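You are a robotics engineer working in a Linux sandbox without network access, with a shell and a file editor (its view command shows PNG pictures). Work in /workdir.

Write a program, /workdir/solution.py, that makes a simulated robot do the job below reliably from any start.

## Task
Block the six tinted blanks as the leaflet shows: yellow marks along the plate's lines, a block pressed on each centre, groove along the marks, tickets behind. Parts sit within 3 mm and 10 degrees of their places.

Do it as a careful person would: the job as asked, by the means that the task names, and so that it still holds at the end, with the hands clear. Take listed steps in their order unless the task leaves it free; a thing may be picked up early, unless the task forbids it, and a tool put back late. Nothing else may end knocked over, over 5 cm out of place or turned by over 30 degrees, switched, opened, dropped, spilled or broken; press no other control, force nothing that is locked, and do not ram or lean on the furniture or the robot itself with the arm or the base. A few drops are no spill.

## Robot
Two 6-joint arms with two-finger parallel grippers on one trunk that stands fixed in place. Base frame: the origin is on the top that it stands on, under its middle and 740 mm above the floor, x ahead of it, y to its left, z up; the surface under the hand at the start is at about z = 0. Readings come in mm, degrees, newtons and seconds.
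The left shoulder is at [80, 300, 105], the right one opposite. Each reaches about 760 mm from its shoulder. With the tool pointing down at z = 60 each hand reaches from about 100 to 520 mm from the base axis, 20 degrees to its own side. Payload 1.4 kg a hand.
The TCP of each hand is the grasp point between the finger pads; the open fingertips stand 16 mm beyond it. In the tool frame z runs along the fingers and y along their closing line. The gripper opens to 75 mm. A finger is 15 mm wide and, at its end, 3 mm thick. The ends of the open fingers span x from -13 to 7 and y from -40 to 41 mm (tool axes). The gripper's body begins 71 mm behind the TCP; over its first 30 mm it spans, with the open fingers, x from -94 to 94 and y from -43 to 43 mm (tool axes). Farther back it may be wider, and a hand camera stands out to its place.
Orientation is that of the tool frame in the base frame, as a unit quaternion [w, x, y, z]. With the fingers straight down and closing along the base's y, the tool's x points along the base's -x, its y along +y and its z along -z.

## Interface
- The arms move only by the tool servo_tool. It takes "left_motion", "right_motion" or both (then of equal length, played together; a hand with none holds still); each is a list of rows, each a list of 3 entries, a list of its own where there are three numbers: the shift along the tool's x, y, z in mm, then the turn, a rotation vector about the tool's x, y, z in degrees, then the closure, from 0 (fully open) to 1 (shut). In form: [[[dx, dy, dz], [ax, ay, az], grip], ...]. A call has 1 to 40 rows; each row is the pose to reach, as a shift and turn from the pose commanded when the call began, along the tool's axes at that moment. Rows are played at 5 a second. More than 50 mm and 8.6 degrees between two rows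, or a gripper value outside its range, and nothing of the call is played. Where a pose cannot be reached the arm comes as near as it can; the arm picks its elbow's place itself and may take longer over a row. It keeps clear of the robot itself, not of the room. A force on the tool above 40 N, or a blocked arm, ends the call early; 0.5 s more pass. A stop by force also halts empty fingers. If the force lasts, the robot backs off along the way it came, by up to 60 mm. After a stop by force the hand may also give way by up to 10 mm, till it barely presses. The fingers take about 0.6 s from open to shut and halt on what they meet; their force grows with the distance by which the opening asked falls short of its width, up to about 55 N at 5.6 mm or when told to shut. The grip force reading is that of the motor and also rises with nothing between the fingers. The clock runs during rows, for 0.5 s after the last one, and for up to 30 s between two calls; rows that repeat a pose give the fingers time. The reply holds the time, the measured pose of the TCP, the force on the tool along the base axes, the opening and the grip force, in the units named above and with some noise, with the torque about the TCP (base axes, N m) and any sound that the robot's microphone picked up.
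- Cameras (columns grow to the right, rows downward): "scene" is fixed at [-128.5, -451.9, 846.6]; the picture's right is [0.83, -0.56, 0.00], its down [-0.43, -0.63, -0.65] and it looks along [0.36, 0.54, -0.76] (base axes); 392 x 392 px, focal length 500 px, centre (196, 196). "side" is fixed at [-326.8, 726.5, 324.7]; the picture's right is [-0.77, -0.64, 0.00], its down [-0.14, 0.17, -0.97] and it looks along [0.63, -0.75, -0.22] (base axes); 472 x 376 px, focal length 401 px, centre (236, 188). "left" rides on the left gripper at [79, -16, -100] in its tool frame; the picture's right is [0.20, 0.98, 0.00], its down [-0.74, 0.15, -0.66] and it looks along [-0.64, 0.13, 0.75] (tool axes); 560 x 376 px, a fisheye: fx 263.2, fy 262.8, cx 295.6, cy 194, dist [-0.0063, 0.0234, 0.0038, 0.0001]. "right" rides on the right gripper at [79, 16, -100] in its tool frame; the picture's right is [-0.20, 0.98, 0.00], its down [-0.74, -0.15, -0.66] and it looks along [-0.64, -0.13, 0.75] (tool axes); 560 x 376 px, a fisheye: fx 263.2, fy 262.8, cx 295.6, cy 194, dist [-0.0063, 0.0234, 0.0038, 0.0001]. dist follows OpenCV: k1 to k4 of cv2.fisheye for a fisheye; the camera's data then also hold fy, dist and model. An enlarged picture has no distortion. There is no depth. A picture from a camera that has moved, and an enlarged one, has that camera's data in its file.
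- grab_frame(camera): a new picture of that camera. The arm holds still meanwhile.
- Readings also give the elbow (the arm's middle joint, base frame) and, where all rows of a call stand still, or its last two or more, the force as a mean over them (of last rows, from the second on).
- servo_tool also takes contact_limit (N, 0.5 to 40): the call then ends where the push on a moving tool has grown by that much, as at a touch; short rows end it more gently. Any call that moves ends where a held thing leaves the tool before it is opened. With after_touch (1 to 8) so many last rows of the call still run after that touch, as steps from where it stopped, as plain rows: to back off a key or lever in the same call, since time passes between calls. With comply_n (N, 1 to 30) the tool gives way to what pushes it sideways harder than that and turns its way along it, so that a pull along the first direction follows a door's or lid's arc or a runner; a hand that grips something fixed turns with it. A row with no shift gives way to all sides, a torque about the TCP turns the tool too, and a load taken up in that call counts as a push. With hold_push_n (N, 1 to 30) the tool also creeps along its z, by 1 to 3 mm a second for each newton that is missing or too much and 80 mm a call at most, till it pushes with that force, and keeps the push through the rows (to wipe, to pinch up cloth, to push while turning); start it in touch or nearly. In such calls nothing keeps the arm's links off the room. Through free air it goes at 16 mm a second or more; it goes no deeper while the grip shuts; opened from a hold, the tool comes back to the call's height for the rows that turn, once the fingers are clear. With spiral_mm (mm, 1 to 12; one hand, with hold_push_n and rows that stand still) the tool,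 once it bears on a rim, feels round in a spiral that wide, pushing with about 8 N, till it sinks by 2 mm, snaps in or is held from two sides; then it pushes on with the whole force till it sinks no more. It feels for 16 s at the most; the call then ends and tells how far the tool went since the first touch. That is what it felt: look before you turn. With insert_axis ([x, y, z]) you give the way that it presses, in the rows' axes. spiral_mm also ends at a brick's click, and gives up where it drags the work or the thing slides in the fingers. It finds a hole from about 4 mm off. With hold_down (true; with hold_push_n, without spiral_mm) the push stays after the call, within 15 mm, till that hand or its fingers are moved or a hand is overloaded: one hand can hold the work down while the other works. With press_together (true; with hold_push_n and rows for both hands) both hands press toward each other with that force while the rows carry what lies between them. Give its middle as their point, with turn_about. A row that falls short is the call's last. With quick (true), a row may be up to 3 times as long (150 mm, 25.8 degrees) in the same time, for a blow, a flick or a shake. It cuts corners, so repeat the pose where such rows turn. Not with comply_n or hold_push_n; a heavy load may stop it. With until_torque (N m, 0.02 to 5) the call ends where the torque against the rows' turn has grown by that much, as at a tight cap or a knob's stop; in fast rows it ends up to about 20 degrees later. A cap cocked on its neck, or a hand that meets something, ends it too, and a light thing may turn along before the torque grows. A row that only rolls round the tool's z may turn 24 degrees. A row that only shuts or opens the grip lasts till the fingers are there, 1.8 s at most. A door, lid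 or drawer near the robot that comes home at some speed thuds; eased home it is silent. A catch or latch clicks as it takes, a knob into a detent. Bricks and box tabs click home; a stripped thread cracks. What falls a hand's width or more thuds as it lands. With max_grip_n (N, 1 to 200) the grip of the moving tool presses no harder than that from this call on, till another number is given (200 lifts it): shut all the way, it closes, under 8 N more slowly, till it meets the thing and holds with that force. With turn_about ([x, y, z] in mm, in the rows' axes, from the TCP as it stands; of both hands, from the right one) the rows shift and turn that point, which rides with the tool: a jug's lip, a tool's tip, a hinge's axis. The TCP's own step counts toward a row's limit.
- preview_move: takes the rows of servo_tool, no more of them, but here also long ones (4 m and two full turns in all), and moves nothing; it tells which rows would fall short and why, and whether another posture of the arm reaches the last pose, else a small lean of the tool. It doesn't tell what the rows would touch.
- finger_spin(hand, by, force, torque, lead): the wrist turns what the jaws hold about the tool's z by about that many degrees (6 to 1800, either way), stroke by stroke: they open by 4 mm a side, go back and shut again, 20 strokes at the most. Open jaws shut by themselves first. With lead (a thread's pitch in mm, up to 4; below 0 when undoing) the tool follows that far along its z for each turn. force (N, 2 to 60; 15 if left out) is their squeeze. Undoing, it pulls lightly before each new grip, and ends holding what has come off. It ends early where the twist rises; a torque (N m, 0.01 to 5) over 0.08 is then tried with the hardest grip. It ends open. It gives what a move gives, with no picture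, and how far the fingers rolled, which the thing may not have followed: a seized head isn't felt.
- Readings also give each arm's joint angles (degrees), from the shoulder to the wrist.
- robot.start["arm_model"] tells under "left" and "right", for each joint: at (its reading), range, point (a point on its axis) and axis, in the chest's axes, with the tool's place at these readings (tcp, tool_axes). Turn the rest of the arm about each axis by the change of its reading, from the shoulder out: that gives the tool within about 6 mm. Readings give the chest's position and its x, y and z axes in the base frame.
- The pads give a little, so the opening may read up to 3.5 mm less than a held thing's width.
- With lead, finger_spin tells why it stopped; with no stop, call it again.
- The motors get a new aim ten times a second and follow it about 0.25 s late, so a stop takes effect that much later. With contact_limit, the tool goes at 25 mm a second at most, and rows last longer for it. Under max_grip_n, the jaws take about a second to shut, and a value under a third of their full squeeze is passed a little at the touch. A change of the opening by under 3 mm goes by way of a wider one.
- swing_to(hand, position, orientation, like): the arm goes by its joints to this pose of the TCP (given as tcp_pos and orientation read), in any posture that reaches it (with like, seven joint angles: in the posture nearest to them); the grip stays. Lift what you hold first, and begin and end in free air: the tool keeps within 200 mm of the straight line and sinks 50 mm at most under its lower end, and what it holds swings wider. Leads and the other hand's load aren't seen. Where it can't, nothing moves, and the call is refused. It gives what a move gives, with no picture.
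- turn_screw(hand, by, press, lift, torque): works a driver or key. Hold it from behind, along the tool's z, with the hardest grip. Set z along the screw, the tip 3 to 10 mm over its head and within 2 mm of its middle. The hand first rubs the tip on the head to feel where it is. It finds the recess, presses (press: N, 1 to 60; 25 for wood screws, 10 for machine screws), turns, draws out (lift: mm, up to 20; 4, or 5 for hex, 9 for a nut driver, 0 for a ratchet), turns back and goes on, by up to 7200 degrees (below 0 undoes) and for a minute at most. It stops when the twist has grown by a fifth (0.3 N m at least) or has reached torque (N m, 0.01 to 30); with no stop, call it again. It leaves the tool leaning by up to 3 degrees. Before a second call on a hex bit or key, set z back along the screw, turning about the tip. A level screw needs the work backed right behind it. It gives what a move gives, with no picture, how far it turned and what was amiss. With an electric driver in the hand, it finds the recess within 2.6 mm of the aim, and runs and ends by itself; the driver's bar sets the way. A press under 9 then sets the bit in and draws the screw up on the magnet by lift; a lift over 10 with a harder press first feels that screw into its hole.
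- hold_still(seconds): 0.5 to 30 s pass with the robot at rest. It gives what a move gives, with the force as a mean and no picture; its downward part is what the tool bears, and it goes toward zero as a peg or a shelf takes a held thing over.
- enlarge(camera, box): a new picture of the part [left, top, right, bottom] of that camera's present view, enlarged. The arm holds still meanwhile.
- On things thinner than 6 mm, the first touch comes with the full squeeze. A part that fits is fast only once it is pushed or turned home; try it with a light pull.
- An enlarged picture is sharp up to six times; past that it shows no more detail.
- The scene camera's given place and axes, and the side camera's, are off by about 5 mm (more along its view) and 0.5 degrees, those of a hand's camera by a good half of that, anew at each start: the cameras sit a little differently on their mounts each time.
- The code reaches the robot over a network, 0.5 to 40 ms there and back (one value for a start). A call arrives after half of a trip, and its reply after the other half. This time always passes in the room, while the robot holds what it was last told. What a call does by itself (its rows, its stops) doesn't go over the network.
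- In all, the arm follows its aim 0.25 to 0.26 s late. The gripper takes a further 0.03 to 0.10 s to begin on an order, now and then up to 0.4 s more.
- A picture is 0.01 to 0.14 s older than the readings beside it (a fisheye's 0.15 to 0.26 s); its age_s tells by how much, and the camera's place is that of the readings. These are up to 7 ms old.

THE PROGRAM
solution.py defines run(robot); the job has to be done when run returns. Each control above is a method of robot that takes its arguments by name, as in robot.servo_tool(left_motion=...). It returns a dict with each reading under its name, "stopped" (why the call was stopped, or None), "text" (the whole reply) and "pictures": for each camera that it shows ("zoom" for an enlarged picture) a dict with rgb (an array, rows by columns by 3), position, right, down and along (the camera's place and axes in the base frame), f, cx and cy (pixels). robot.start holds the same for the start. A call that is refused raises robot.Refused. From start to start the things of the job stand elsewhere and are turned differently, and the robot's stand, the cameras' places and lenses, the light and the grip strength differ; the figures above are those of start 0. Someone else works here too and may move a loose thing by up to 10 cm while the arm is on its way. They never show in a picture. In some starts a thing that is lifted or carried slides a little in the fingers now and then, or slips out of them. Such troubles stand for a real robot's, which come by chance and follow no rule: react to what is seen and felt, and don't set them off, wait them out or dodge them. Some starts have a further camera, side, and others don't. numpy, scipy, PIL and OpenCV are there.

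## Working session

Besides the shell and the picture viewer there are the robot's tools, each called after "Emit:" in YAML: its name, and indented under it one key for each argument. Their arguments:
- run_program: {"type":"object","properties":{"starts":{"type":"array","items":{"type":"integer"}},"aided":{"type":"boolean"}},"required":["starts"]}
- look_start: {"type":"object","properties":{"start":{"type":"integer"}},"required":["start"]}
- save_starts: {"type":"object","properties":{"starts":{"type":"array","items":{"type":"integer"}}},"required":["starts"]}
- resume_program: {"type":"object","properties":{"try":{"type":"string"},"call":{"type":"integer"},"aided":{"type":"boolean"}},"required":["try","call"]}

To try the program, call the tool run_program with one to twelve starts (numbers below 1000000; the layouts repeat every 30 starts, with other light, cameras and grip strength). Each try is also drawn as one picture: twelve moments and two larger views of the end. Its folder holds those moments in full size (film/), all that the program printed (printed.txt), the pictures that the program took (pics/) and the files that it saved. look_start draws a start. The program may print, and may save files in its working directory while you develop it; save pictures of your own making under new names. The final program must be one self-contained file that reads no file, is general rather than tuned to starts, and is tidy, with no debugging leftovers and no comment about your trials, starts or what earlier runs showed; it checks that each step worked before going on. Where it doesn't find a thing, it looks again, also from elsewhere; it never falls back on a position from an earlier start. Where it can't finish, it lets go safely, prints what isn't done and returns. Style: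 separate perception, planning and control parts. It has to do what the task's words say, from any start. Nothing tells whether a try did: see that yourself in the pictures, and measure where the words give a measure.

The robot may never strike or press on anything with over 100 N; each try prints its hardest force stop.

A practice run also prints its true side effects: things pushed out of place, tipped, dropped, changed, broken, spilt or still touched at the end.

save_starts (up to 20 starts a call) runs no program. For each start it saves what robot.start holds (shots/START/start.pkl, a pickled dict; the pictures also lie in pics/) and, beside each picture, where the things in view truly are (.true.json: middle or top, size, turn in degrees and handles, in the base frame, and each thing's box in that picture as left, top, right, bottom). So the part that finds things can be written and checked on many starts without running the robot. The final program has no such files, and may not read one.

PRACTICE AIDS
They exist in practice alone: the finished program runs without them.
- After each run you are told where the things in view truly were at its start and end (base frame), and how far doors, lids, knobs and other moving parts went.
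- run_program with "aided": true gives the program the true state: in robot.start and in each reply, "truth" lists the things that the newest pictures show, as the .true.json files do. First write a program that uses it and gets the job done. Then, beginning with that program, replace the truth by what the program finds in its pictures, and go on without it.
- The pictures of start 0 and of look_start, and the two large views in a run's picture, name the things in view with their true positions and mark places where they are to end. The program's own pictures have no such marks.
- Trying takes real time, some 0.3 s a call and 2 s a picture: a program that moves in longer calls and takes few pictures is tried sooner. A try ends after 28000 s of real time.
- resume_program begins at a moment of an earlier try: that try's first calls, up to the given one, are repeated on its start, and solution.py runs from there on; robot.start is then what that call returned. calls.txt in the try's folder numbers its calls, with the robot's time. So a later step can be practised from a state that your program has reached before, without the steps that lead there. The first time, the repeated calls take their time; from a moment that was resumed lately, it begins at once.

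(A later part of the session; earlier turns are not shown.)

```bash
cd /workdir && cat src/22_models.py src/30_trace.py
```

```text
@dataclass
class Model:
    edges: Edges
    solids: list
    slab: list = field(default_factory=list)      # more of its body, which hides nothing

    @property
    def middle(self):
        return self.slab[0].wire.mean(axis=0)


COLUMNS = {"grey": 80.0, "brown": 0.0, "green": -80.0}     # the plate's y for each tint
ROWS = {"red": -40.0, "blue": 40.0}                        # the plate's x for each block colour
PLATE_OUTLINE = (-85.0, 114.8), (-125.0, 125.0)
PLATE_TOP, PLATE_SEAT_TOP, PIN_TOP, SLOT_TOP = 10.0, 22.0, 28.0, 23.0
SEAT_RADIUS, PIN_OFFSET, SLOT_X = 18.55, 21.3, 100.0
BOARD_OUTLINE, LINER = ((-124.5, 144.8), (-31.7, 99.7)), ((-120.0, 10.0), (55.9, 98.2))
BOARD_TOP, LINER_TOP, BOARD_SEAT_TOP, HOLDER_TOP = 7.6, 9.4, 20.0, 21.0
BOARD_SEATS, BOARD_HOLDERS, HOLDER_Y = (-85.0, 0.0, 85.0), (31.3, 101.5, 136.5), 65.0
BLANK_RADIUS, BLANK_RIM, BLANK_TOP = 27.35, 5.3, 8.0
MARK_TOP, MARK_WIDTH, DOT_RADIUS, DOT_X = 8.8, 1.5, 2.3, 20.0
FLANGE, PAD, FLANGE_TOP = (12.35, 9.3), 2.3, 3.4
HUB_RADIUS, BLOCK_TOP, GROOVE_HALF, GROOVE_FLOOR = 7.35, 13.8, 1.35, 10.9
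TICKET_HALF, TICKET_HEIGHT, TICKET_THICKNESS = 30.0, 50.0, 1.1
FINGER_END = 16.0
DOWN = np.diag([-1.0, 1.0, -1.0, 1.0])                     # fingers down, closing along y


def mirrored(model):
    flip = np.diag([1.0, -1.0, 1.0, 1.0])
    return Model(model.edges.at(flip), [solid.at(flip) for solid in model.solids],
                 [solid.at(flip) for solid in model.slab])


def plate_model():
    """The plate about the middle of its six seats, x away from the robot."""
    edges = [Edges.rectangle(*PLATE_OUTLINE, PLATE_TOP, 5, HIGHER)]
    solids = []
    for x, y in itertools.product(ROWS.values(), COLUMNS.values()):
        edges.append(Edges.rim((x, y, PLATE_SEAT_TOP), SEAT_RADIUS, 16, EITHER))
        solids.append(Solid.drum(x, y, SEAT_RADIUS, (PLATE_TOP, PLATE_SEAT_TOP)))
        for dx, dy in itertools.product((-PIN_OFFSET, PIN_OFFSET), repeat=2):
            solids.append(Solid.drum(x + dx, y + dy, 2.5, (PLATE_TOP, PIN_TOP), sides=4))
    for x in ROWS.values():
        edges.append(Edges.stripe((x, -122, PLATE_TOP), (x, 122, PLATE_TOP), 3, 0.8))
    letters = [((22, 43.8), (33, 43.8)), ((19.7, 34), (19.7, 41)),
               ((-60, 44.66), (-50, 44.66)), ((-48, 38), (-48, 42))]
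    for (a, b), y in itertools.product(letters, (0, -80)):
        edges.append(Edges.stripe((*a, PLATE_TOP), (*b, PLATE_TOP), 2, 2.5).at(shift(y=y)))
    for y in COLUMNS.values():
        edges.append(Edges.stripe((SLOT_X, y - 29, SLOT_TOP), (SLOT_X, y + 29, SLOT_TOP), 4, 2.3))
        solids.append(Solid.box((SLOT_X - 5, SLOT_X + 5), (y - 35, y + 35), (PLATE_TOP, SLOT_TOP)))
    leaflet = Solid.hull([(x, y, z) for x, z in ((190, 0), (340, 265), (400, 0), (400, 265))
                          for y in (-350, 350)])
    return Model(Edges.join(edges), solids + [leaflet], [Solid.box(*PLATE_OUTLINE, (0, PLATE_TOP))])


def board_model(holders):
    """The left board about its middle seat, y away from the plate."""
    edges = [Edges.rectangle(*BOARD_OUTLINE, BOARD_TOP, 5, EITHER),
             Edges.rectangle(*LINER, LINER_TOP, 4, HIGHER, channel=YELLOW)]
    edges += [Edges.rim((x, 0, BOARD_SEAT_TOP), SEAT_RADIUS, 16, EITHER) for x in BOARD_SEATS]
    solids = [Solid.drum(x, 0, SEAT_RADIUS, (BOARD_TOP, BOARD_SEAT_TOP)) for x in BOARD_SEATS]
    solids += [Solid.box((x - 5, x + 5), (HOLDER_Y - 35, HOLDER_Y + 35), (BOARD_TOP, HOLDER_TOP))
               for x in holders]
    slabs = [Solid.box(*BOARD_OUTLINE, (0, BOARD_TOP)), Solid.box(*LINER, (0, LINER_TOP))]
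    return Model(Edges.join(edges), solids, slabs)


def blank_model():
    """A blank about the middle of its underside, x along the yellow marks."""
    def dome(x):
        return x, 0, MARK_TOP - (BLANK_TOP - BLANK_RIM) * (x / BLANK_RADIUS) ** 2

    edges = [Edges.rim((0, 0, 0), BLANK_RADIUS, 60, LOWER, end=-Z),
             Edges.rim((0, 0, BLANK_RIM), BLANK_RADIUS, 60, LOWER, end=Z)]
    edges += [Edges.stripe(dome(side * 4), dome(side * 16), 1.0, MARK_WIDTH, HIGHER, channel=YELLOW)
              for side in (-1, 1)]
    edges += [Edges.rim(dome(x), DOT_RADIUS, 6, HIGHER, channel=YELLOW) for x in (-DOT_X, 0, DOT_X)]
    return Model(Edges.join(edges), [Solid.drum(0, 0, BLANK_RADIUS, (0, BLANK_RIM))],
                 [Solid.drum(0, 0, 12, (0, BLANK_TOP), sides=8)])


def block_model(channel):
    """A block about the middle of its pad, x along the groove."""
    edges = [Edges.rim((0, 0, PAD), FLANGE, 40, HIGHER, end=-Z, channel=channel),
             Edges.rim((0, 0, FLANGE_TOP), FLANGE, 40, HIGHER, end=Z, channel=channel)]
    top = Edges.rim((0, 0, BLOCK_TOP), HUB_RADIUS, 40, HIGHER, end=Z, channel=channel)
    edges.append(top[np.abs(top.point[:, 1]) > GROOVE_HALF + 0.3])
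    for angle in range(0, 360, 10):
        side = Edges.line((HUB_RADIUS, 0, FLANGE_TOP + 4), (HUB_RADIUS, 0, GROOVE_FLOOR), 1.2, -X, HIGHER,
                          channel=channel, faces=(turn(Z, -5)[:3, 0], turn(Z, 5)[:3, 0]))
        edges.append(side.at(turn(Z, angle)))
    solids = [Solid.drum(0, 0, FLANGE, (PAD, FLANGE_TOP)),
              Solid.drum(0, 0, HUB_RADIUS, (FLANGE_TOP, GROOVE_FLOOR))]
    arc = np.radians(np.linspace(-78, 78, 7))
    for s in (1, -1):
        edges += [Edges.line((-6, s * GROOVE_HALF, z), (6, s * GROOVE_HALF, z), 1.5, s * Y, HIGHER,
                             channel=channel) for z in (GROOVE_FLOOR, BLOCK_TOP)]
        solids.append(Solid.hull([(HUB_RADIUS * np.sin(a), s * HUB_RADIUS * np.cos(a), z)
                                  for a in arc for z in (GROOVE_FLOOR - 2, BLOCK_TOP)]))
    return Model(Edges.join(edges), solids)


def ticket_model():
    """A ticket about the middle of its lower edge, x along that edge."""
    half = np.array([TICKET_HALF, TICKET_THICKNESS / 2, TICKET_HEIGHT / 2])
    edges = []
    for run, one, other in ((X, Y, Z), (Y, Z, X), (Z, X, Y)):
        for a, b in itertools.product((one, -one), (other, -other)):
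            middle = (a + b + Z) * half
            edges.append(Edges.line(middle - run * half, middle + run * half, 2.0,
                                    -(a + b) * half, EITHER, faces=(a, b)))
    return Model(Edges.join(edges), [Solid.box(*zip((Z - 1) * half, (Z + 1) * half))])


@lru_cache(maxsize=None)
def hand_solids(opening):
    """The fingers at this opening and the gripper's body, in the tool frame."""
    levels = [(FINGER_END, -5, 3), (-12, -29, 7.5), (-71, -85, 31)]      # z, back's x, thickness
    fingers = [Solid.hull([(x, side * (opening / 2 + y), z) for z, back, thick in levels[k:k + 2]
                           for x, y in ((7, 0), (7, thick), (back, 0), (back, 3))])
               for k in (0, 1) for side in (1, -1)]
    return fingers + [Solid.box((-94, 10), (-94, 94), (-101, -71))]


def finger_edges(opening, side):
    """The outline of the open fingers as their camera sees it; side is 1 for the left hand."""
    edges = []
    for s in (1, -1):
        def outline(a, b, share, inward):
            a, b = (np.array([x, s * (opening / 2 + y), z]) for x, y, z in (a, b))
            edges.append(Edges.line(a + share[0] * (b - a), a + share[1] * (b - a), 2, inward, LOWER))

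        outline((7.1, 2.35, 16), (7.1, 7.48, -12.35), (0.12, 0.9), -s * Y)
        outline((7.1, 7.48, -12.35), (7.1, 22.47, -48), (0.08, 0.8), -s * Y)
        outline((-2.18, -0.55, 16), (-37.77, 1.34, -22), (0.1, 0.9), X + s * Y)
    return Edges.join(edges)


FIXTURES = {"plate": plate_model(), "left board": board_model(BOARD_HOLDERS),
            "right board": mirrored(board_model(()))}
ROBOT_FOOT = Solid.drum(0, 0, 50, (0, 150))
CAMERA_BRACKET = Solid.box((10, 94), (-43, 43), (-125, -71))
BLANK, TICKET = blank_model(), ticket_model()
BLOCKS = {"red": block_model(RED), "blue": block_model(BLUE)}


# ======================================================================================
# Perception
# ======================================================================================

class Picture:
    """A picture with its lens. Points are given in the camera's own frame."""

    def __init__(self, data, white=None):
        self.rgb = np.asarray(data["rgb"], np.float32)
        self.height, self.width = self.rgb.shape[:2]
        self.focal = np.array([data["f"], data.get("fy", data["f"])], float)
        self.centre = np.array([data["cx"], data["cy"]], float) - 0.5
        self.fisheye = np.array(data["dist"]) if data.get("model") == "fisheye" else None
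        self.pose = shift(*data["position"])
        axes = np.array([data["right"], data["down"], data["along"]], float).T
        self.pose[:3, :3] = Rotation.from_matrix(axes).as_matrix()
        self.white = self._white() if white is None else white
        self.balanced = self.rgb / self.white
        red, green, blue = np.moveaxis(self.balanced, -1, 0)
        self.channels = [(red + green + blue) / 3, np.minimum(red, green) - blue,
                         red - np.maximum(green, blue), blue - red]

    def _white(self):
        """The colour that the pale surfaces have in this picture."""
        pixels = self.rgb[::4, ::4].reshape(-1, 3) + 1
        darkest = pixels.min(axis=1)
        pale = pixels[darkest >= np.percentile(darkest, 75)]
        return np.median(pale, axis=0).astype(np.float32)

    def project(self, points):
        if self.fisheye is None:
            plane = points[..., :2] / np.maximum(points[..., 2:], 1e-3)
        else:
            off_axis = np.maximum(np.linalg.norm(points[..., :2], axis=-1), 1e-9)
            angle = np.arctan2(off_axis, points[..., 2])
            bent = angle * np.polyval([*self.fisheye[::-1], 1], angle ** 2)
            plane = points[..., :2] * (bent / off_axis)[..., None]
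        return plane * self.focal + self.centre

    def shows(self, points, border=4):
        pixels = self.project(points)
        inside = (pixels > border) & (pixels < [self.width - 1 - border, self.height - 1 - border])
        return inside.all(axis=-1) & (points[..., 2] > 0.5 * np.linalg.norm(points, axis=-1))

    @staticmethod
    def read(image, pixels):
        pixels = pixels.astype(np.float32)
        return cv2.remap(image, pixels[..., 0], pixels[..., 1], cv2.INTER_LINEAR,
                         borderMode=cv2.BORDER_REPLICATE)


@dataclass
class Fit:
    state: np.ndarray
    covariance: np.ndarray
    found: np.ndarray        # for each edge point, whether the picture shows it there

    @property
    def share(self):
        return float(self.found.mean()) if len(self.found) else 0.0


class Tracer:
    """Fits a state so that the edges which it predicts lie on the edges of a picture.

    place(state) gives the edges in the camera's frame. The state has a Gaussian prior.
    """

    STEP = 0.5               # pixels between the samples across an edge
    FAINT, CLEAR = 0.025, 0.09

    def __init__(self, picture, place, mean, covariance):
        self.picture, self.place = picture, place
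        self.mean, self.covariance = np.asarray(mean, float), covariance
        self.root = np.linalg.cholesky(covariance + 1e-9 * np.eye(len(mean)))
        self.noise = max(0.5, picture.focal[0] / 700)
        self.random = np.random.default_rng(0)

    def fit(self):
        guess = np.zeros(len(self.mean))
        for scale in (1.0, 0.4):
            guess, spread = self._search(guess, scale)
            if spread < 8:
                break
        return self.polish(self.mean + self.root @ guess)

    def polish(self, state):
        guess = np.linalg.solve(self.root, state - self.mean)
        for reach in (5, 3.5, 2.5):
            guess, information, found = self._refine(guess, reach * self.noise)
        covariance = self.root @ np.linalg.inv(information) @ self.root.T
        return Fit(self.mean + self.root @ guess, covariance, found)

    def _linearise(self, guess):
        """The edges in the picture, and how fast each moves across itself with the state."""
        project, state = self.picture.project, self.mean + self.root @ guess
        edges = self.place(state)
        pixels = project(edges.point)
        along = unit(project(edges.point + 0.1 * edges.tangent) - pixels)
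        across = along @ [[0, 1], [-1, 0]]
        scale = 10 * ((project(edges.point - 0.1 * edges.inward) - pixels) * across).sum(axis=1)
        across *= np.where(scale < 0, -1, 1)[:, None]
        rates = [((project(self.place(state + 0.01 * column).point) - pixels) * across).sum(axis=1)
                 for column in self.root.T]
        return edges, pixels, along, across, np.abs(scale), 100 * np.array(rates).T

    def _responses(self, edges, pixels, along, across, scale, reach):
        """How much the picture looks like each edge, at offsets of up to reach across it."""
        count, spare = int(reach / self.STEP) + 2, 28
        offsets = np.arange(-count - spare, count + spare + 1) * self.STEP
        profiles = np.zeros((len(edges), len(offsets)), np.float32)
        for channel in np.unique(edges.channel):
            rows = edges.channel == channel
            line = pixels[rows, None] + across[rows, None] * offsets[:, None]
            for aside in (-2, -1, 0, 1, 2):
                profiles[rows] += self.picture.read(self.picture.channels[channel],
                                                    line + aside * along[rows, None]) / 5
        fall = -7 * ndimage.gaussian_filter1d(profiles, 1.8, axis=1, order=1)
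        fall *= np.where(edges.sign == LOWER, -1, 1)[:, None]
        fall[edges.sign == EITHER] = np.abs(fall[edges.sign == EITHER])
        half = np.where(edges.width > 0, np.clip(np.round(edges.width * scale), 3, 20), 0)
        columns = np.arange(spare, spare + 2 * count + 1)
        outer = np.take_along_axis(fall, columns + half.astype(int)[:, None], axis=1)
        inner = -np.take_along_axis(fall, columns - half.astype(int)[:, None], axis=1)
        stripe = 0.6 * np.minimum(outer, inner) + 0.2 * (outer + inner)
        return np.where(edges.width[:, None] > 0, stripe, outer), offsets[columns]

    def _search(self, guess, scale):
        """A cross-entropy search of the prior, from blurred to sharp, for the best match."""
        *seen, rates = self._linearise(guess)
        rates = rates * scale
        spread = np.linalg.norm(rates, axis=1)
        typical = float(np.median(spread))
        if typical < self.noise:
            return guess, typical
        response, offsets = self._responses(*seen, min(90, 3.5 * np.percentile(spread, 80) + 3))
        peaks = (response >= ndimage.maximum_filter1d(response, 5, axis=1)) * np.clip(
            (response - self.FAINT) / (self.CLEAR - self.FAINT), 0, 1).astype(np.float32)
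        basis = np.linalg.svd(rates, full_matrices=False)[2][:12].T
        some = np.linspace(0, len(rates) - 1, min(len(rates), 300)).astype(int)
        moves, peaks = (rates[some] @ basis / self.STEP).astype(np.float32), peaks[some]
        blurred = {}

        def merit(samples, blur):
            level = max(0, int(round(2 * np.log2(max(blur / self.noise, 1)))))
            if level not in blurred:
                sigma = self.noise * 2 ** (level / 2) / self.STEP
                near = np.minimum(ndimage.gaussian_filter1d(peaks, sigma, axis=1) * 2.5 * sigma, 1)
                blurred[level] = np.pad(near - near.mean(axis=1, keepdims=True), ((0, 0), (1, 1)))
            table = blurred[level]
            columns = (samples.astype(np.float32) @ moves.T + (table.shape[1] / 2)).astype(int)
            match = table[np.arange(len(table)), np.clip(columns, 0, table.shape[1] - 1)].sum(axis=1)
            return match - 0.4 * ((guess + scale * samples @ basis.T) ** 2).sum(axis=1)

        results = [np.zeros(basis.shape[1])]
        for sharpness in (0.5, 0.3, 0.2) if typical > 3 * self.noise else (0.4,):
            centre, shape = results[0], 1.5 * np.eye(basis.shape[1])
            for _ in range(14):
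                samples = self.random.multivariate_normal(centre, shape, 1200, method="cholesky")
                blur = np.sqrt(np.median(((moves @ shape) * moves).sum(axis=1))) * self.STEP
                best = samples[np.argsort(merit(samples, sharpness * blur))[-50:]]
                centre, shape = best.mean(axis=0), 0.15 * shape + 0.9 * np.cov(best.T)
                if blur < self.noise:
                    break
            results.append(centre)
        results = np.array(results)
        return guess + scale * basis @ results[merit(results, 1.4 * self.noise).argmax()], typical

    def _refine(self, guess, reach):
        """One robust least-squares step onto the nearest edges."""
        *seen, rates = self._linearise(guess)
        response, offsets = self._responses(*seen, reach)
        rows = np.arange(len(response))
        best = 1 + (response * np.exp(-0.5 * (offsets / reach) ** 2))[:, 1:-1].argmax(axis=1)
        for _ in range(2):
            uphill = np.sign(response[rows, best + 1] - response[rows, best - 1]).astype(int)
            better = response[rows, best + uphill] > response[rows, best]
            best = np.clip(best + uphill * better, 1, len(offsets) - 2)
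        before, peak, after = (response[rows, best + k] for k in (-1, 0, 1))
        bend = np.minimum(before - 2 * peak + after, -1e-9)
        gap = offsets[best] + self.STEP * np.clip(0.5 * (before - after) / bend, -1, 1)
        trust = np.clip((peak - self.FAINT) / (self.CLEAR - self.FAINT), 0, 1)
        trust *= (peak >= before) & (peak >= after)
        step = np.zeros_like(guess)
        for _ in range(6):
            miss = (gap - rates @ step) / max(self.noise, reach / 4)
            weighted = rates.T * trust / (1 + miss ** 2) ** 2 / (2 * self.noise) ** 2
            information = weighted @ rates + np.eye(len(guess))
            step = np.linalg.solve(information, weighted @ gap - guess)
        found = (trust > 0.1) & (np.abs(gap - rates @ step) < 1.6 * self.noise)
        return guess + step, information, found
```

```bash
cd /workdir && cat src/32_scene.py src/34_spot.py
```

```text
@dataclass(eq=False)
class Part:
    """A blank, block or ticket. Its pose is kept relative to the fixture or hand that has it."""

    kind: str
    colour: str
    model: Model
    support: str
    local: np.ndarray
    redness: float = 0.0

    def __str__(self):
        return f"{self.colour} {self.kind}"


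class Scene:
    """What is known of the bench: the fixtures, the parts, and how far the joints read off.

    The fixtures' (x, y, yaw) and both arms' joint offsets form one Gaussian estimate.
    """

    SLOTS = {"plate": slice(0, 3), "left board": slice(3, 6), "right board": slice(6, 9),
             "left": slice(9, 15), "right": slice(15, 21)}
    STOCK = {"blank": 6, "block": 6, "ticket": 3}

    def __init__(self):
        self.state = np.zeros(21)
        self.covariance = np.diag([1.0] * 9 + [2.0 ** 2] * 12)
        self.fixtures, self.parts, self.arms = [], [], {}

    def all_of(self, kind):
        return [part for part in self.parts if part.kind == kind]

    def missing(self):
        return [kind for kind, count in self.STOCK.items() if len(self.all_of(kind)) < count]

    def add_part(self, part):
        """Adds a part and names its tint: by rank, once all of its kind are known."""
        self.parts.append(part)
        if part.kind != "block":
            tints = ["green", "grey", "brown"]
            part.colour = tints[np.searchsorted([-0.18, 0.18], part.redness)]
            ranked = sorted(self.all_of(part.kind), key=lambda other: other.redness)
            if len(ranked) == self.STOCK[part.kind]:
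                for rank, other in enumerate(ranked):
                    other.colour = tints[3 * rank // len(ranked)]

    def loosen(self, name, spread):
        slot = self.SLOTS[name]
        self.covariance[slot, slot] += np.diag(np.square(spread))

    def offsets(self, side):
        return self.state[self.SLOTS[side]]

    def frame(self, name, state=None):
        """The true pose of a fixture or of a hand."""
        values = (self.state if state is None else state)[self.SLOTS[name]]
        if name in self.arms:
            return self.arms[name].kinematics.forward(self.arms[name].joints + values)
        return flat(*values)

    def pose(self, part, state=None):
        return self.frame(part.support, state) @ part.local

    def put(self, part, pose, support=None):
        """Notes a part's pose; without a support it goes with the nearest fixture."""
        part.support = support or min(self.fixtures, key=lambda name: distance(self.frame(name), pose))
        part.local = inverse(self.frame(part.support)) @ pose

    def things(self, state=None):
        """Each fixture and part with its model and pose."""
        return ([(name, FIXTURES[name], self.frame(name, state)) for name in self.fixtures]
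                + [(part, part.model, self.pose(part, state)) for part in self.parts])

    def solids(self, state=None):
        """Every solid that can hide something, with its owner."""
        solids = [(owner, solid.at(pose)) for owner, model, pose in self.things(state)
                  for solid in model.solids]
        for side, arm in self.arms.items():
            pose = self.frame(side, state)
            solids += [(side, solid.at(pose)) for solid in hand_solids(round(arm.opening))]
        return solids

    def obstacles(self, but):
        """What a hand must keep clear of, but for the parts named."""
        feet = [ROBOT_FOOT.at(shift(*arm.kinematics.base[:2])) for arm in self.arms.values()]
        return [ROBOT_FOOT, *feet] + [solid.at(pose) for owner, model, pose in self.things()
                                      if owner not in but for solid in model.solids + model.slab]

    def floors(self, points):
        """The height of whatever would bear a part at each (x, y)."""
        heights = np.zeros(len(points))
        for solid in self.obstacles(but=[part for part in self.parts if part.kind != "blank"]):
            top = solid.wire[:, 2].max()
            over = solid.clearance(np.c_[points, np.full(len(points), top - 1)]) < 0
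            heights[over] = np.maximum(heights[over], top)
        return heights

    def view(self, arm, picture, state=None):
        return View(picture, self.frame(arm.side, state) @ arm.mount, self.solids(state))

    def anchor(self, name, place, arm, picture):
        """Enters a fixture just spotted, if it can be traced there.

        Where it lies in the picture is surer than where it lies on the bench.
        """
        def pixels(state):
            pose = inverse(self.frame(arm.side, state) @ arm.mount) @ self.frame(name, state)
            return picture.project(carry(pose, corners)).ravel()

        before = self.state.copy(), self.covariance.copy(), self.fixtures
        slot, corners = self.SLOTS[name], [(x, y, PLATE_TOP) for x in (-60, 60) for y in (-60, 60)]
        self.fixtures = [other for other in self.fixtures if other != name] + [name]
        self.state[slot] = place
        self.covariance[slot, :] = self.covariance[:, slot] = 0
        self.loosen(name, (30, 30, 8))
        rates = np.array([pixels(self.state + 0.01 * step) - pixels(self.state)
                          for step in np.eye(len(self.state))]) / 0.01
        self.covariance = np.linalg.inv(np.linalg.inv(self.covariance) + rates @ rates.T / 5.0 ** 2)
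        if self.align(arm, picture, name):
            return True
        self.state, self.covariance, self.fixtures = before
        return False

    def align(self, arm, picture, wanted=None):
        """Corrects the estimate by a hand camera's picture, if the fixtures can be traced in it."""
        def place(state):
            to_camera = inverse(self.frame(arm.side, state) @ arm.mount)
            return Edges.join(edges.at(to_camera @ self.frame(name, state))
                              for name, edges in visible.items())

        state = self.state
        for again in (False, True):
            view = self.view(arm, picture, state)
            visible = {name: view.visible(FIXTURES[name], self.frame(name, state), name, margin=2)
                       for name in self.fixtures}
            owners = np.repeat(self.fixtures, [len(edges) for edges in visible.values()])
            if (owners == wanted).sum() < 60 if wanted else len(owners) < 30:
                return not wanted
            tracer = Tracer(picture, place, self.state, self.covariance)
            fit = tracer.polish(state) if again else tracer.fit()
            state = fit.state
        if fit.share < 0.5 or wanted and fit.found[owners == wanted].mean() < 0.5:
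            return False
        self.state, self.covariance = fit.state, (fit.covariance + fit.covariance.T) / 2
        return True


class View:
    """A picture with its camera's true pose, and the solids that may stand in its way."""

    def __init__(self, picture, pose, solids):
        self.picture, self.pose, self.solids = picture, pose, solids
        self.eye, self.to_camera = pose[:3, 3], inverse(pose)

    def pixels(self, points):
        return self.picture.project(carry(self.to_camera, points))

    def sees(self, points, owner=None, margin=1.0, only=None):
        """Which points show; with only, just the solids of those owners count."""
        seen = self.picture.shows(carry(self.to_camera, points))
        for other, solid in self.solids:
            if only is None or other in only:
                grown = -0.4 if other is owner else margin
                seen[seen] = ~solid.hides(self.eye, points[seen], grown)
        return seen

    def visible(self, model, pose, owner, margin=1.0):
        """The model's edges that would show with the thing at that pose."""
        edges = model.edges.at(pose)
        others = View(self.picture, self.pose, [pair for pair in self.solids if pair[0] != owner])
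        seen = edges.facing(self.eye) & others.sees(edges.point, margin=margin)
        outline = edges.faces.any(axis=(1, 2))[:, None]     # shows only with none of the thing behind
        ends = edges.point + 25 * outline * unit(edges.point - self.eye)
        for solid in model.solids:
            seen[seen] = ~solid.at(pose).hides(self.eye, ends[seen], -0.4)
        return model.edges[seen]

    def trace(self, model, pose, spread, part=None):
        """Fits a part near a pose. Gives the new pose, and the share of its edges that show.

        Edges of each colour are counted apart, and the least share is the one given.
        """
        state, covariance = np.zeros(6), np.diag(np.square(spread))
        for again in (False, True):
            edges = self.visible(model, pose @ twist(state), part)
            if len(edges) < 12:
                return pose, 0.0
            tracer = Tracer(self.picture, lambda s: edges.at(self.to_camera @ pose @ twist(s)),
                            np.zeros(6), covariance)
            fit = tracer.polish(state) if again else tracer.fit()
            state = fit.state
        groups = [fit.found[edges.channel == channel] for channel in np.unique(edges.channel)]
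        return pose @ twist(state), min(found.mean() for found in groups if len(found) >= 6)

    def colour(self, points):
        return np.median(self.picture.read(self.picture.balanced, self.pixels(points)[None])[0], axis=0)

    def from_above(self, grid, z):
        """The picture laid onto a grid of (x, y) at a height, and where that grid shows."""
        points = np.dstack([grid, np.full(grid.shape[:2], z)])
        coarse = points[::3, ::3]
        seen = self.sees(coarse.reshape(-1, 3), margin=3, only=("left", "right"))
        seen = seen.reshape(coarse.shape[:2]).repeat(3, 0).repeat(3, 1)[:len(grid), :grid.shape[1]]
        return self.picture.read(self.picture.balanced, self.pixels(points)), seen


def grid_about(centre, half, pitch):
    xs, ys = (middle + np.arange(-round(h / pitch), round(h / pitch) + 1) * pitch
              for middle, h in zip(centre, np.broadcast_to(half, 2)))
    return np.dstack(np.meshgrid(xs, ys, indexing="ij"))


def high_pass(image, seen, sigma):
    weight = seen.astype(np.float32)
    local = cv2.GaussianBlur(image * weight, (0, 0), sigma)
    return weight * (image - local / (cv2.GaussianBlur(weight, (0, 0), sigma) + 1e-3))


def shade(rgb):
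    return np.log(rgb.mean(axis=-1) + 0.05)


def hue(rgb, high, low):
    """By how much the colour channels named high exceed those named low."""
    levels = np.log(rgb + 0.05)
    return levels[..., high].min(axis=-1) - levels[..., low].max(axis=-1)


def inside(x, y, xs, ys):
    return (x > xs[0]) & (x < xs[1]) & (y > ys[0]) & (y < ys[1])


def plate_sketch(x, y):
    """The plate from above, as layers of (height, what to measure, its usual range, drawing)."""
    slab = inside(x, y, *PLATE_OUTLINE) * 1.0
    ink = 0.4 * inside(x, y, (-81, -73), (-48, 48))
    ink += (np.abs(np.abs(x) - 40) < 0.5) * (np.abs(wrap(y, 80)) > 20) * slab
    for row in (y, y + 80):
        ink += inside(x, row, (19, 33), (42.5, 45)) | inside(x, row, (18.5, 21), (33, 45))
        ink += 0.7 * inside(x, row, (-61, -47), (33, 46))
    return [(PLATE_TOP, shade, 0.15, slab - ink), (PLATE_TOP, lambda c: hue(c, [1], [0]), 0.05, -slab)]


def board_sketch(x, y):
    blanks = sum(np.hypot(x - seat, y) < BLANK_RADIUS for seat in BOARD_SEATS)
    return [(BOARD_SEAT_TOP + BLANK_RIM, shade, 0.6, -1.0 * blanks),
            (LINER_TOP, lambda c: hue(c, [0, 1], [2]), 0.15, inside(x, y, *LINER) * 1.0)]


SKETCHES = {"plate": plate_sketch, "left board": board_sketch,
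            "right board": lambda x, y: board_sketch(x, -y)}


BENCH = (330.0, 200.0), (300.0, 600.0)        # middle and half size of the area searched
BESIDE = {"left board": (-30, 200), "right board": (-30, -200)}      # about where, from the plate
PITCH = 2.5


def match_sketch(view, name, grid):
    """For each point of the grid, how well a fixture's sketch matches there, and at which yaw."""
    border, sigma = 56, 5
    fine = grid_about((0, 0), border * PITCH, PITCH / 3)
    layers = []
    for z, measure, usual, _ in SKETCHES[name](fine[..., 0], fine[..., 1]):
        rgb, seen = view.from_above(grid, z)
        layer = np.clip(high_pass(measure(rgb), seen, sigma) / usual, -1, 1)
        layers.append(np.pad(layer, border))
    yaws, matches = np.arange(-24, 25, 3), []
    for yaw in yaws:
        local = fine @ turn(Z, yaw)[:2, :2]
        match = 0
        for layer, (*_, drawing) in zip(layers, SKETCHES[name](local[..., 0], local[..., 1])):
            drawing = cv2.resize(drawing.astype(np.float32), (2 * border + 1,) * 2,
                                 interpolation=cv2.INTER_AREA)
            drawing -= cv2.GaussianBlur(drawing, (0, 0), sigma)
            match = match + cv2.matchTemplate(layer, drawing, cv2.TM_CCOEFF_NORMED) / len(layers)
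        matches.append(match)
    return np.max(matches, axis=0), yaws[np.argmax(matches, axis=0)]


def spot_fixture(view, name, centre):
    """The best match of one fixture near a point: (match, (x, y, yaw))."""
    grid = grid_about(centre, 240, PITCH)
    match, yaw = match_sketch(view, name, grid)
    cell = np.unravel_index((match * (np.abs(grid - centre).max(axis=-1) < 120)).argmax(), match.shape)
    return float(match[cell]), (*grid[cell], yaw[cell])


def spot_fixtures(view):
    """The best match of the plate with a board on either side: {name: (x, y, yaw)}."""
    grid = grid_about(*BENCH, PITCH)
    maps = {name: match_sketch(view, name, grid) for name in SKETCHES}
    window = np.array([300.0, 150.0])
    total = maps["plate"][0].copy()
    for name, offset in BESIDE.items():
        nearby = ndimage.maximum_filter(maps[name][0], (window / PITCH).astype(int))
        total += ndimage.shift(nearby, -np.divide(offset, PITCH), order=0)
    cells = {"plate": np.unravel_index(total.argmax(), total.shape)}
    for name, offset in BESIDE.items():
        near = (np.abs(grid - grid[cells["plate"]] - offset) <= window / 2).all(axis=-1)
        cells[name] = np.unravel_index((maps[name][0] * near).argmax(), total.shape)
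    return {name: (*grid[cell], maps[name][1][cell]) for name, cell in cells.items()}


def spot_discs(view, centre, half, z, measure, radius):
    """The middles (x, y) of the patches of about that radius in which the measure is high."""
    pitch = radius / 8
    grid = grid_about(centre, half + 2 * radius, pitch)
    rgb, seen = view.from_above(grid, z)
    level, seen = np.clip(measure(rgb), 0, 1), seen.astype(np.float32)
    away = np.linalg.norm(grid_about((0, 0), 2 * radius, pitch), axis=-1) / radius

    def mean(mask):
        kernel = mask.astype(np.float32) / mask.sum()
        return cv2.filter2D(level * seen, -1, kernel) / np.maximum(cv2.filter2D(seen, -1, kernel), 0.6)

    contrast = mean(away < 0.95) - mean((away > 1.2) & (away < 1.7))
    peaks = (contrast > 0.35) & (contrast == ndimage.maximum_filter(contrast, 15))
    return [point for point in grid[peaks] if np.abs(point - centre).max() < half]


def darkness(rgb):
    return (0.55 - rgb.mean(axis=-1)) / 0.2


def block_colour(colour):
    high, low = ([0], [1, 2]) if colour == "red" else ([2], [0, 1])
    return lambda rgb: (hue(rgb, high, low) - 0.15) / 0.25


def redness_at(view, kind, pose):
    if kind == "blank":
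        points = [(x, y, BLANK_TOP - 1) for x in range(-18, 19, 4) for y in (-17, -13, 13, 17)]
    else:
        points = [(x, 0, TICKET_HEIGHT - 3) for x in range(-26, 27, 2)]
    points = carry(pose, points)
    seen = view.sees(points, only=("left", "right"))
    return float(hue(view.colour(points[seen] if seen.any() else points), [0], [1]))


def best_trace(view, model, guesses, spread, part=None):
    """The pose that traces best from several guesses, or None if none of them does."""
    traces = [view.trace(model, guess, spread, part) for guess in guesses]
    pose, share = max(traces, key=lambda trace: trace[1])
    return pose if share > 0.55 else None
```

```bash
cd /workdir && cat src/36_eyes.py src/40_plan.py
```

```text
# How far a part may be from where it is thought to be, along and about its own axes.
STANDING_SPREADS = {"blank": (3, 3, 0.6, 0.5, 0.5, 8), "block": (3, 3, 0.6, 0.5, 0.5, 8),
                    "ticket": (1.5, 1, 0.8, 3, 0.5, 1)}
HELD_SPREADS = {"blank": (1.5, 1.5, 1.5, 3, 3, 3), "block": (1.5, 1.5, 1.5, 3, 3, 3),
                "ticket": (1.8, 0.5, 1.5, 0.8, 3, 0.8)}
TICKET_STANDS = ([("left board", flat(x, HOLDER_Y, -90, BOARD_TOP)) for x in BOARD_HOLDERS]
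                 + [("plate", flat(SLOT_X, y, -90, PLATE_TOP)) for y in COLUMNS.values()])


class Astray(Setback):
    """A part does not show where it should be."""

    def __init__(self, part):
        super().__init__(f"the {part} is not where it was")
        self.part = part


def between_pads(local, kind, contact):
    """A part's pose in the hand, once the pads have centred it and squared its sides."""
    if kind == "ticket":
        spin = Rotation.align_vectors([Y * np.sign(local[1, 1])], [local[:3, 1]])[0]
    else:
        spin = Rotation.align_vectors([local[:3, 2] * (1, 0, 1)], [local[:3, 2]])[0]
    squared = twist(np.r_[carry(local, contact * Z) * (1, 0, 1), 0, 0, 0])
    squared[:3, :3] = spin.as_matrix() @ local[:3, :3]
    return squared @ shift(z=-contact)


class Eyes:
    """Takes the pictures and keeps the scene up to date with them."""

    def __init__(self, robot, scene):
        self.robot, self.scene = robot, scene

    def fixed_view(self, camera):
        picture = Picture(self.robot.grab_frame(camera=camera)["pictures"][camera])
        return View(picture, picture.pose, [])

    def grab(self, arm):
        return Picture(self.robot.grab_frame(camera=arm.side)["pictures"][arm.side])

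    def zoom(self, view, arm, points):
        """A closer view of these points, taken from where the view was."""
        wide, pixels = view.picture, view.pixels(points)
        size = np.array([wide.width, wide.height])
        half = np.clip(np.ptp(pixels, axis=0).max() / 2 + 16, 45, size.min() / 2)
        middle = np.clip((pixels.min(axis=0) + pixels.max(axis=0)) / 2, half, size - half)
        box = np.r_[middle - half, middle + half].round().astype(int).tolist()
        close = Picture(self.robot.enlarge(camera=arm.side, box=box)["pictures"]["zoom"], wide.white)
        return View(close, view.pose @ inverse(wide.pose) @ close.pose, view.solids)

    def calibrate(self, arm, picture):
        """Finds how the camera sits on its hand, by the outline of the open fingers."""
        def mount(state):
            return shift(*state[:3]) @ arm.mount @ twist(np.r_[0, 0, 0, state[3:]])

        edges = finger_edges(arm.opening, arm.sign)
        close = self.zoom(View(picture, arm.mount, []), arm, edges.point).picture
        fit = Tracer(close, lambda state: edges.at(inverse(mount(state))), np.zeros(6),
                     np.diag(np.square([3.5] * 3 + [0.3] * 3))).fit()
        if fit.share > 0.7:
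            arm.mount, arm.calibrated = mount(fit.state), True

    def find_fixture(self, arm, name, centre):
        """Adds a fixture to the scene, if it can be made out near a point."""
        picture = self.grab(arm)
        if not arm.calibrated:
            self.calibrate(arm, picture)
        match, place = spot_fixture(self.scene.view(arm, picture), name, centre)
        return match > 0.2 and self.scene.anchor(name, place, arm, picture)

    def look(self, arm):
        """A view by a hand's camera, with the hand's true pose brought up to date."""
        for _ in range(2):
            picture = self.grab(arm)
            if self.scene.align(arm, picture):
                return self.scene.view(arm, picture)
            self.scene.loosen(arm.side, np.full(6, 1.0))
        raise Setback(f"the {arm.side} camera cannot make out the plate or a board")

    def close_on(self, view, arm, things):
        """A close view of some (model, pose) pairs."""
        return self.zoom(view, arm, np.concatenate([carry(pose, model.edges.point) for model, pose in things]))

    def follow(self, arm, *parts):
        """Looks, and measures anew these parts, held or standing. Each has to be near its place."""
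        parts, view = [part for part in parts if part], self.look(arm)
        close = self.close_on(view, arm, [(part.model, self.scene.pose(part)) for part in parts])
        for part in parts:
            if not self.measure(close, part):
                raise Astray(part)

    def measure(self, view, part):
        """Traces a known part anew. Tells whether it shows about where it was."""
        before = self.scene.pose(part)
        held = part.support in self.scene.arms
        if held and part.kind == "ticket":
            before = self.scene.frame(part.support) @ between_pads(part.local, "ticket", TICKET_HEIGHT - 9)
        spread = np.array((HELD_SPREADS if held else STANDING_SPREADS)[part.kind])
        for widened in (spread, 3 * spread) if held else (spread,):
            pose = best_trace(view, part.model, [before], widened, part)
            if pose is not None:
                standing = flat(*pose[:2, 3], yaw_of(pose), before[2, 3])
                self.scene.put(part, pose if held else standing, part.support)
                return True
        return False

    def discover(self, view, arm, centre, half):
        """Adds to the scene the parts that stand within half of a point and are not yet known."""
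        searches = [("blank", None, BLANK, darkness, BLANK_RADIUS, BLANK_RIM)]
        searches += [("block", colour, model, block_colour(colour), 11, 7) for colour, model in BLOCKS.items()]
        for kind, colour, model, measure, radius, height in searches:
            for spot in spot_discs(view, centre, half, 22, measure, radius):
                for point in self.footings(view, np.r_[spot, 22], height):
                    if self.is_known(kind, point, 1.2 * radius):
                        break
                    guesses = [flat(*point[:2], yaw, point[2]) for yaw in range(0, 180, 30)]
                    if self.identify(view, arm, kind, colour, model, guesses):
                        break
        for name, local in TICKET_STANDS:
            if name in self.scene.fixtures:
                pose = self.scene.frame(name) @ local
                shows = view.sees(carry(pose, [(x, 0, 45) for x in (-25, 0, 25)]), only=self.scene.arms)
                if distance(pose, shift(*centre)) < half and shows.all():
                    if not self.is_known("ticket", pose[:3, 3], 15):
                        self.identify(view, arm, "ticket", None, TICKET, [pose])

    def footings(self, view, spot, height):
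        """Where a part could stand that shows at a spot, this high over its underside."""
        levels = np.arange(31.0, -1, -0.5)
        shares = (levels + height - view.eye[2]) / (spot[2] - view.eye[2])
        points = view.eye[:2] + shares[:, None] * (spot - view.eye)[:2]
        floors = self.scene.floors(points)
        return np.c_[points, floors][(floors >= levels) & (floors < levels + 0.5)]

    def is_known(self, kind, point, within):
        return any(distance(self.scene.pose(part), shift(*point)) < within
                   for part in self.scene.parts if part.kind == kind)

    def identify(self, view, arm, kind, colour, model, guesses):
        """Looks closely at a place, and adds the part if it is there."""
        close = self.close_on(view, arm, [(model, guesses[0])])
        pose = best_trace(close, model, guesses, np.multiply(STANDING_SPREADS[kind], (1, 1, 1, 1, 1, 1.5)))
        if pose is None:
            return False
        part = Part(kind, colour, model, "plate", pose)
        if kind != "block":
            part.redness = redness_at(close, kind, pose)
        self.scene.put(part, flat(*pose[:2, 3], yaw_of(pose), guesses[0][2, 3]))
        self.scene.add_part(part)
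        view.solids += [(part, solid.at(pose)) for solid in model.solids]
        return True


# ======================================================================================
# Planning
# ======================================================================================

JOINT_ROOM = 3.0          # degrees to keep from the joints' ends


def upright(point, heading, lean):
    """A hand at a point, fingers down, then leaning by so much toward a heading."""
    return shift(*point) @ turn(Z, heading) @ turn(Y, -lean) @ DOWN


def raised(arm, pose, height):
    """The posture over a pose at a height, leaning outward as far as the reach demands."""
    x, y, _ = pose[:3, 3]
    sideways = turn(Z, arm.kinematics.azimuth((x, y)))[:3, 1]
    options = [shift(x, y, height) @ turn(sideways, -lean) @ shift(*-pose[:3, 3]) @ pose
               for lean in range(0, 46, 2)]
    postures, room = arm.solve(options)
    return postures[np.argmax(np.minimum(room, JOINT_ROOM - 1))]


def route(arm, goal):
    """Postures from where the arm is to a pose, by way of a height that clears the bench."""
    start, load = arm.pose, arm.load
    safe = 135.0 if load and load.kind == "ticket" else 100.0
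    if distance(start, goal) < 12 and np.linalg.norm(untwist(inverse(start) @ goal)[3:]) < 10:
        safe = max(start[2, 3], goal[2, 3])

    def column(pose):
        heights = np.linspace(pose[2, 3], max(safe, pose[2, 3]), 2 + int(max(0, safe - pose[2, 3]) / 20))
        return [raised(arm, pose, height) for height in heights]

    up, down = column(start)[1:], column(goal)[::-1]
    across = np.linspace(up[-1], down[0], 2 + int(np.abs(down[0] - up[-1]).max() / 12))[1:-1]
    poses = arm.kinematics.forward(across + arm.scene.offsets(arm.side))
    across = [posture if pose[2, 3] > safe - 3 else raised(arm, pose, safe)
              for posture, pose in zip(across, poses)]
    return up + across + down


def viewpoint(arm, point, away, swing=0.0):
    """A pose from which the camera sees a point clear of the fingers, or None."""
    heading = arm.kinematics.azimuth(point) + swing
    sight = arm.mount[:3, 3] + away * unit([-0.45, 0.12 * arm.sign, 1])
    poses = [upright(point, heading, lean) @ shift(*-sight) for lean in range(0, 41, 4)]
    room = arm.solve(poses)[1]
    return next((pose for pose, free in zip(poses, room) if free > JOINT_ROOM and pose[2, 3] > 95), None)


def parking(arm, work_y):
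    """A drawn-in pose clear of the other hand's work, and no farther out, where a wall may be."""
    base = arm.kinematics.base
    outward = np.clip(arm.sign * (work_y - base[1]) + 300, 0, 160)
    heading = arm.sign * np.degrees(np.arcsin(outward / 190))
    return upright(carry(flat(*base[:2], heading), (190, 0, 150)), heading, 0)


@dataclass
class Handling:
    """How a kind of part is held. Heights are over the part's underside."""

    width: float             # between the pads
    opening: float           # of the fingers, to go round it
    squeeze: float           # newtons
    contact: float           # height of the middle of the pads' touch
    tips: float              # height of the fingertips
    headings: tuple          # of the hand about the part, each with its cost
    offsets: tuple = (0,)    # along the part's x


HANDLING = {
    "blank": Handling(55.0, 67.0, 30.0, 2.7, -6.0, tuple(
        (quarter + skew, abs(skew) / 8) for quarter in range(0, 360, 90) for skew in (0, -8, 8))),
    "block": Handling(15.0, 28.0, 55.0, 10.0, 5.5, tuple((heading, 0) for heading in range(0, 360, 15))),
    "ticket": Handling(1.1, 14.0, 30.0, 41.0, 32.0, ((0, 0), (180, 0)), (0, -10, 10, -20, 20)),
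}
HOVER = 25.0


@dataclass
class Plan:
    cost: float
    arm: object
    grip: np.ndarray         # the hand in the part's frame
    flip: np.ndarray         # the part in its place's frame


@lru_cache(maxsize=None)
def grips(kind):
    """The ways to hold a kind of part: the hand's poses in the part's frame, and their costs."""
    how, poses, costs = HANDLING[kind], [], []
    for (heading, cost), offset, lean in itertools.product(how.headings, how.offsets, range(-15, 36, 5)):
        across = lean / 15 if kind == "block" else -1.0
        sine, cosine = np.sin(np.radians(lean)), np.cos(np.radians(lean))
        corner = max((7 - across) * sine, (-5 - across) * sine)
        along = FINGER_END - (how.contact - how.tips - corner) / cosine
        poses.append(upright((offset, 0, how.contact), heading, lean) @ shift(-across, 0, -along))
        costs.append(cost + abs(offset) / 10 + (lean / (14 if lean > 0 else 7)) ** 2)
    return np.array(poses), np.array(costs)


def reach_costs(arm, poses):
    """What it costs an arm to work at each pose and to hover over it; infinite out of reach."""
    room = np.minimum(arm.solve(poses)[1], arm.solve(shift(z=HOVER) @ poses)[1])
    return np.where(room > JOINT_ROOM, np.maximum(0, 8 - room) / 4, np.inf)


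def crowding_cost(pose, opening, obstacles):
    """What it costs to have a hand at a pose among the obstacles; infinite if they touch."""
    gap = np.inf
    for solid in hand_solids(opening) + [CAMERA_BRACKET]:
        solid = solid.at(pose)
        low, high = solid.wire.min(axis=0) - 10, solid.wire.max(axis=0) + 10
        for other in obstacles:
            if (other.wire.max(axis=0) > low).all() and (other.wire.min(axis=0) < high).all():
                gap = min(gap, solid.gap(other))
    return np.maximum(0, 8 - gap) ** 2 / 8 if gap > 1.5 else np.inf


def plan_transfer(scene, part, goal, arms, ignore=()):
    """The cheapest way to take a part from where it is to a goal, or None."""
    source, how = scene.pose(part), HANDLING[part.kind]
    poses, costs = grips(part.kind)
    flips = [np.eye(4)] if part.kind == "ticket" else [np.eye(4), turn(Z, 180)]
    options = []
    for arm in arms:
        picking = costs + reach_costs(arm, source @ poses) + (0 if arm.side == "left" else 1)
        usable = np.isfinite(picking)
        for flip in flips if usable.any() else ():
            total = picking[usable] + reach_costs(arm, goal @ flip @ poses[usable])
            options += [Plan(cost, arm, grip, flip) for cost, grip in zip(total, poses[usable])]
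    obstacles, best = scene.obstacles(but=(part, *ignore)), None
    for plan in sorted(options, key=lambda plan: plan.cost):
        if plan.cost >= (best.cost if best else np.inf):
            break
        for pose in (source, goal @ plan.flip):
            plan.cost += crowding_cost(pose @ plan.grip, how.opening, obstacles)
        if plan.cost < (best.cost if best else np.inf):
            best = plan
    return best
```

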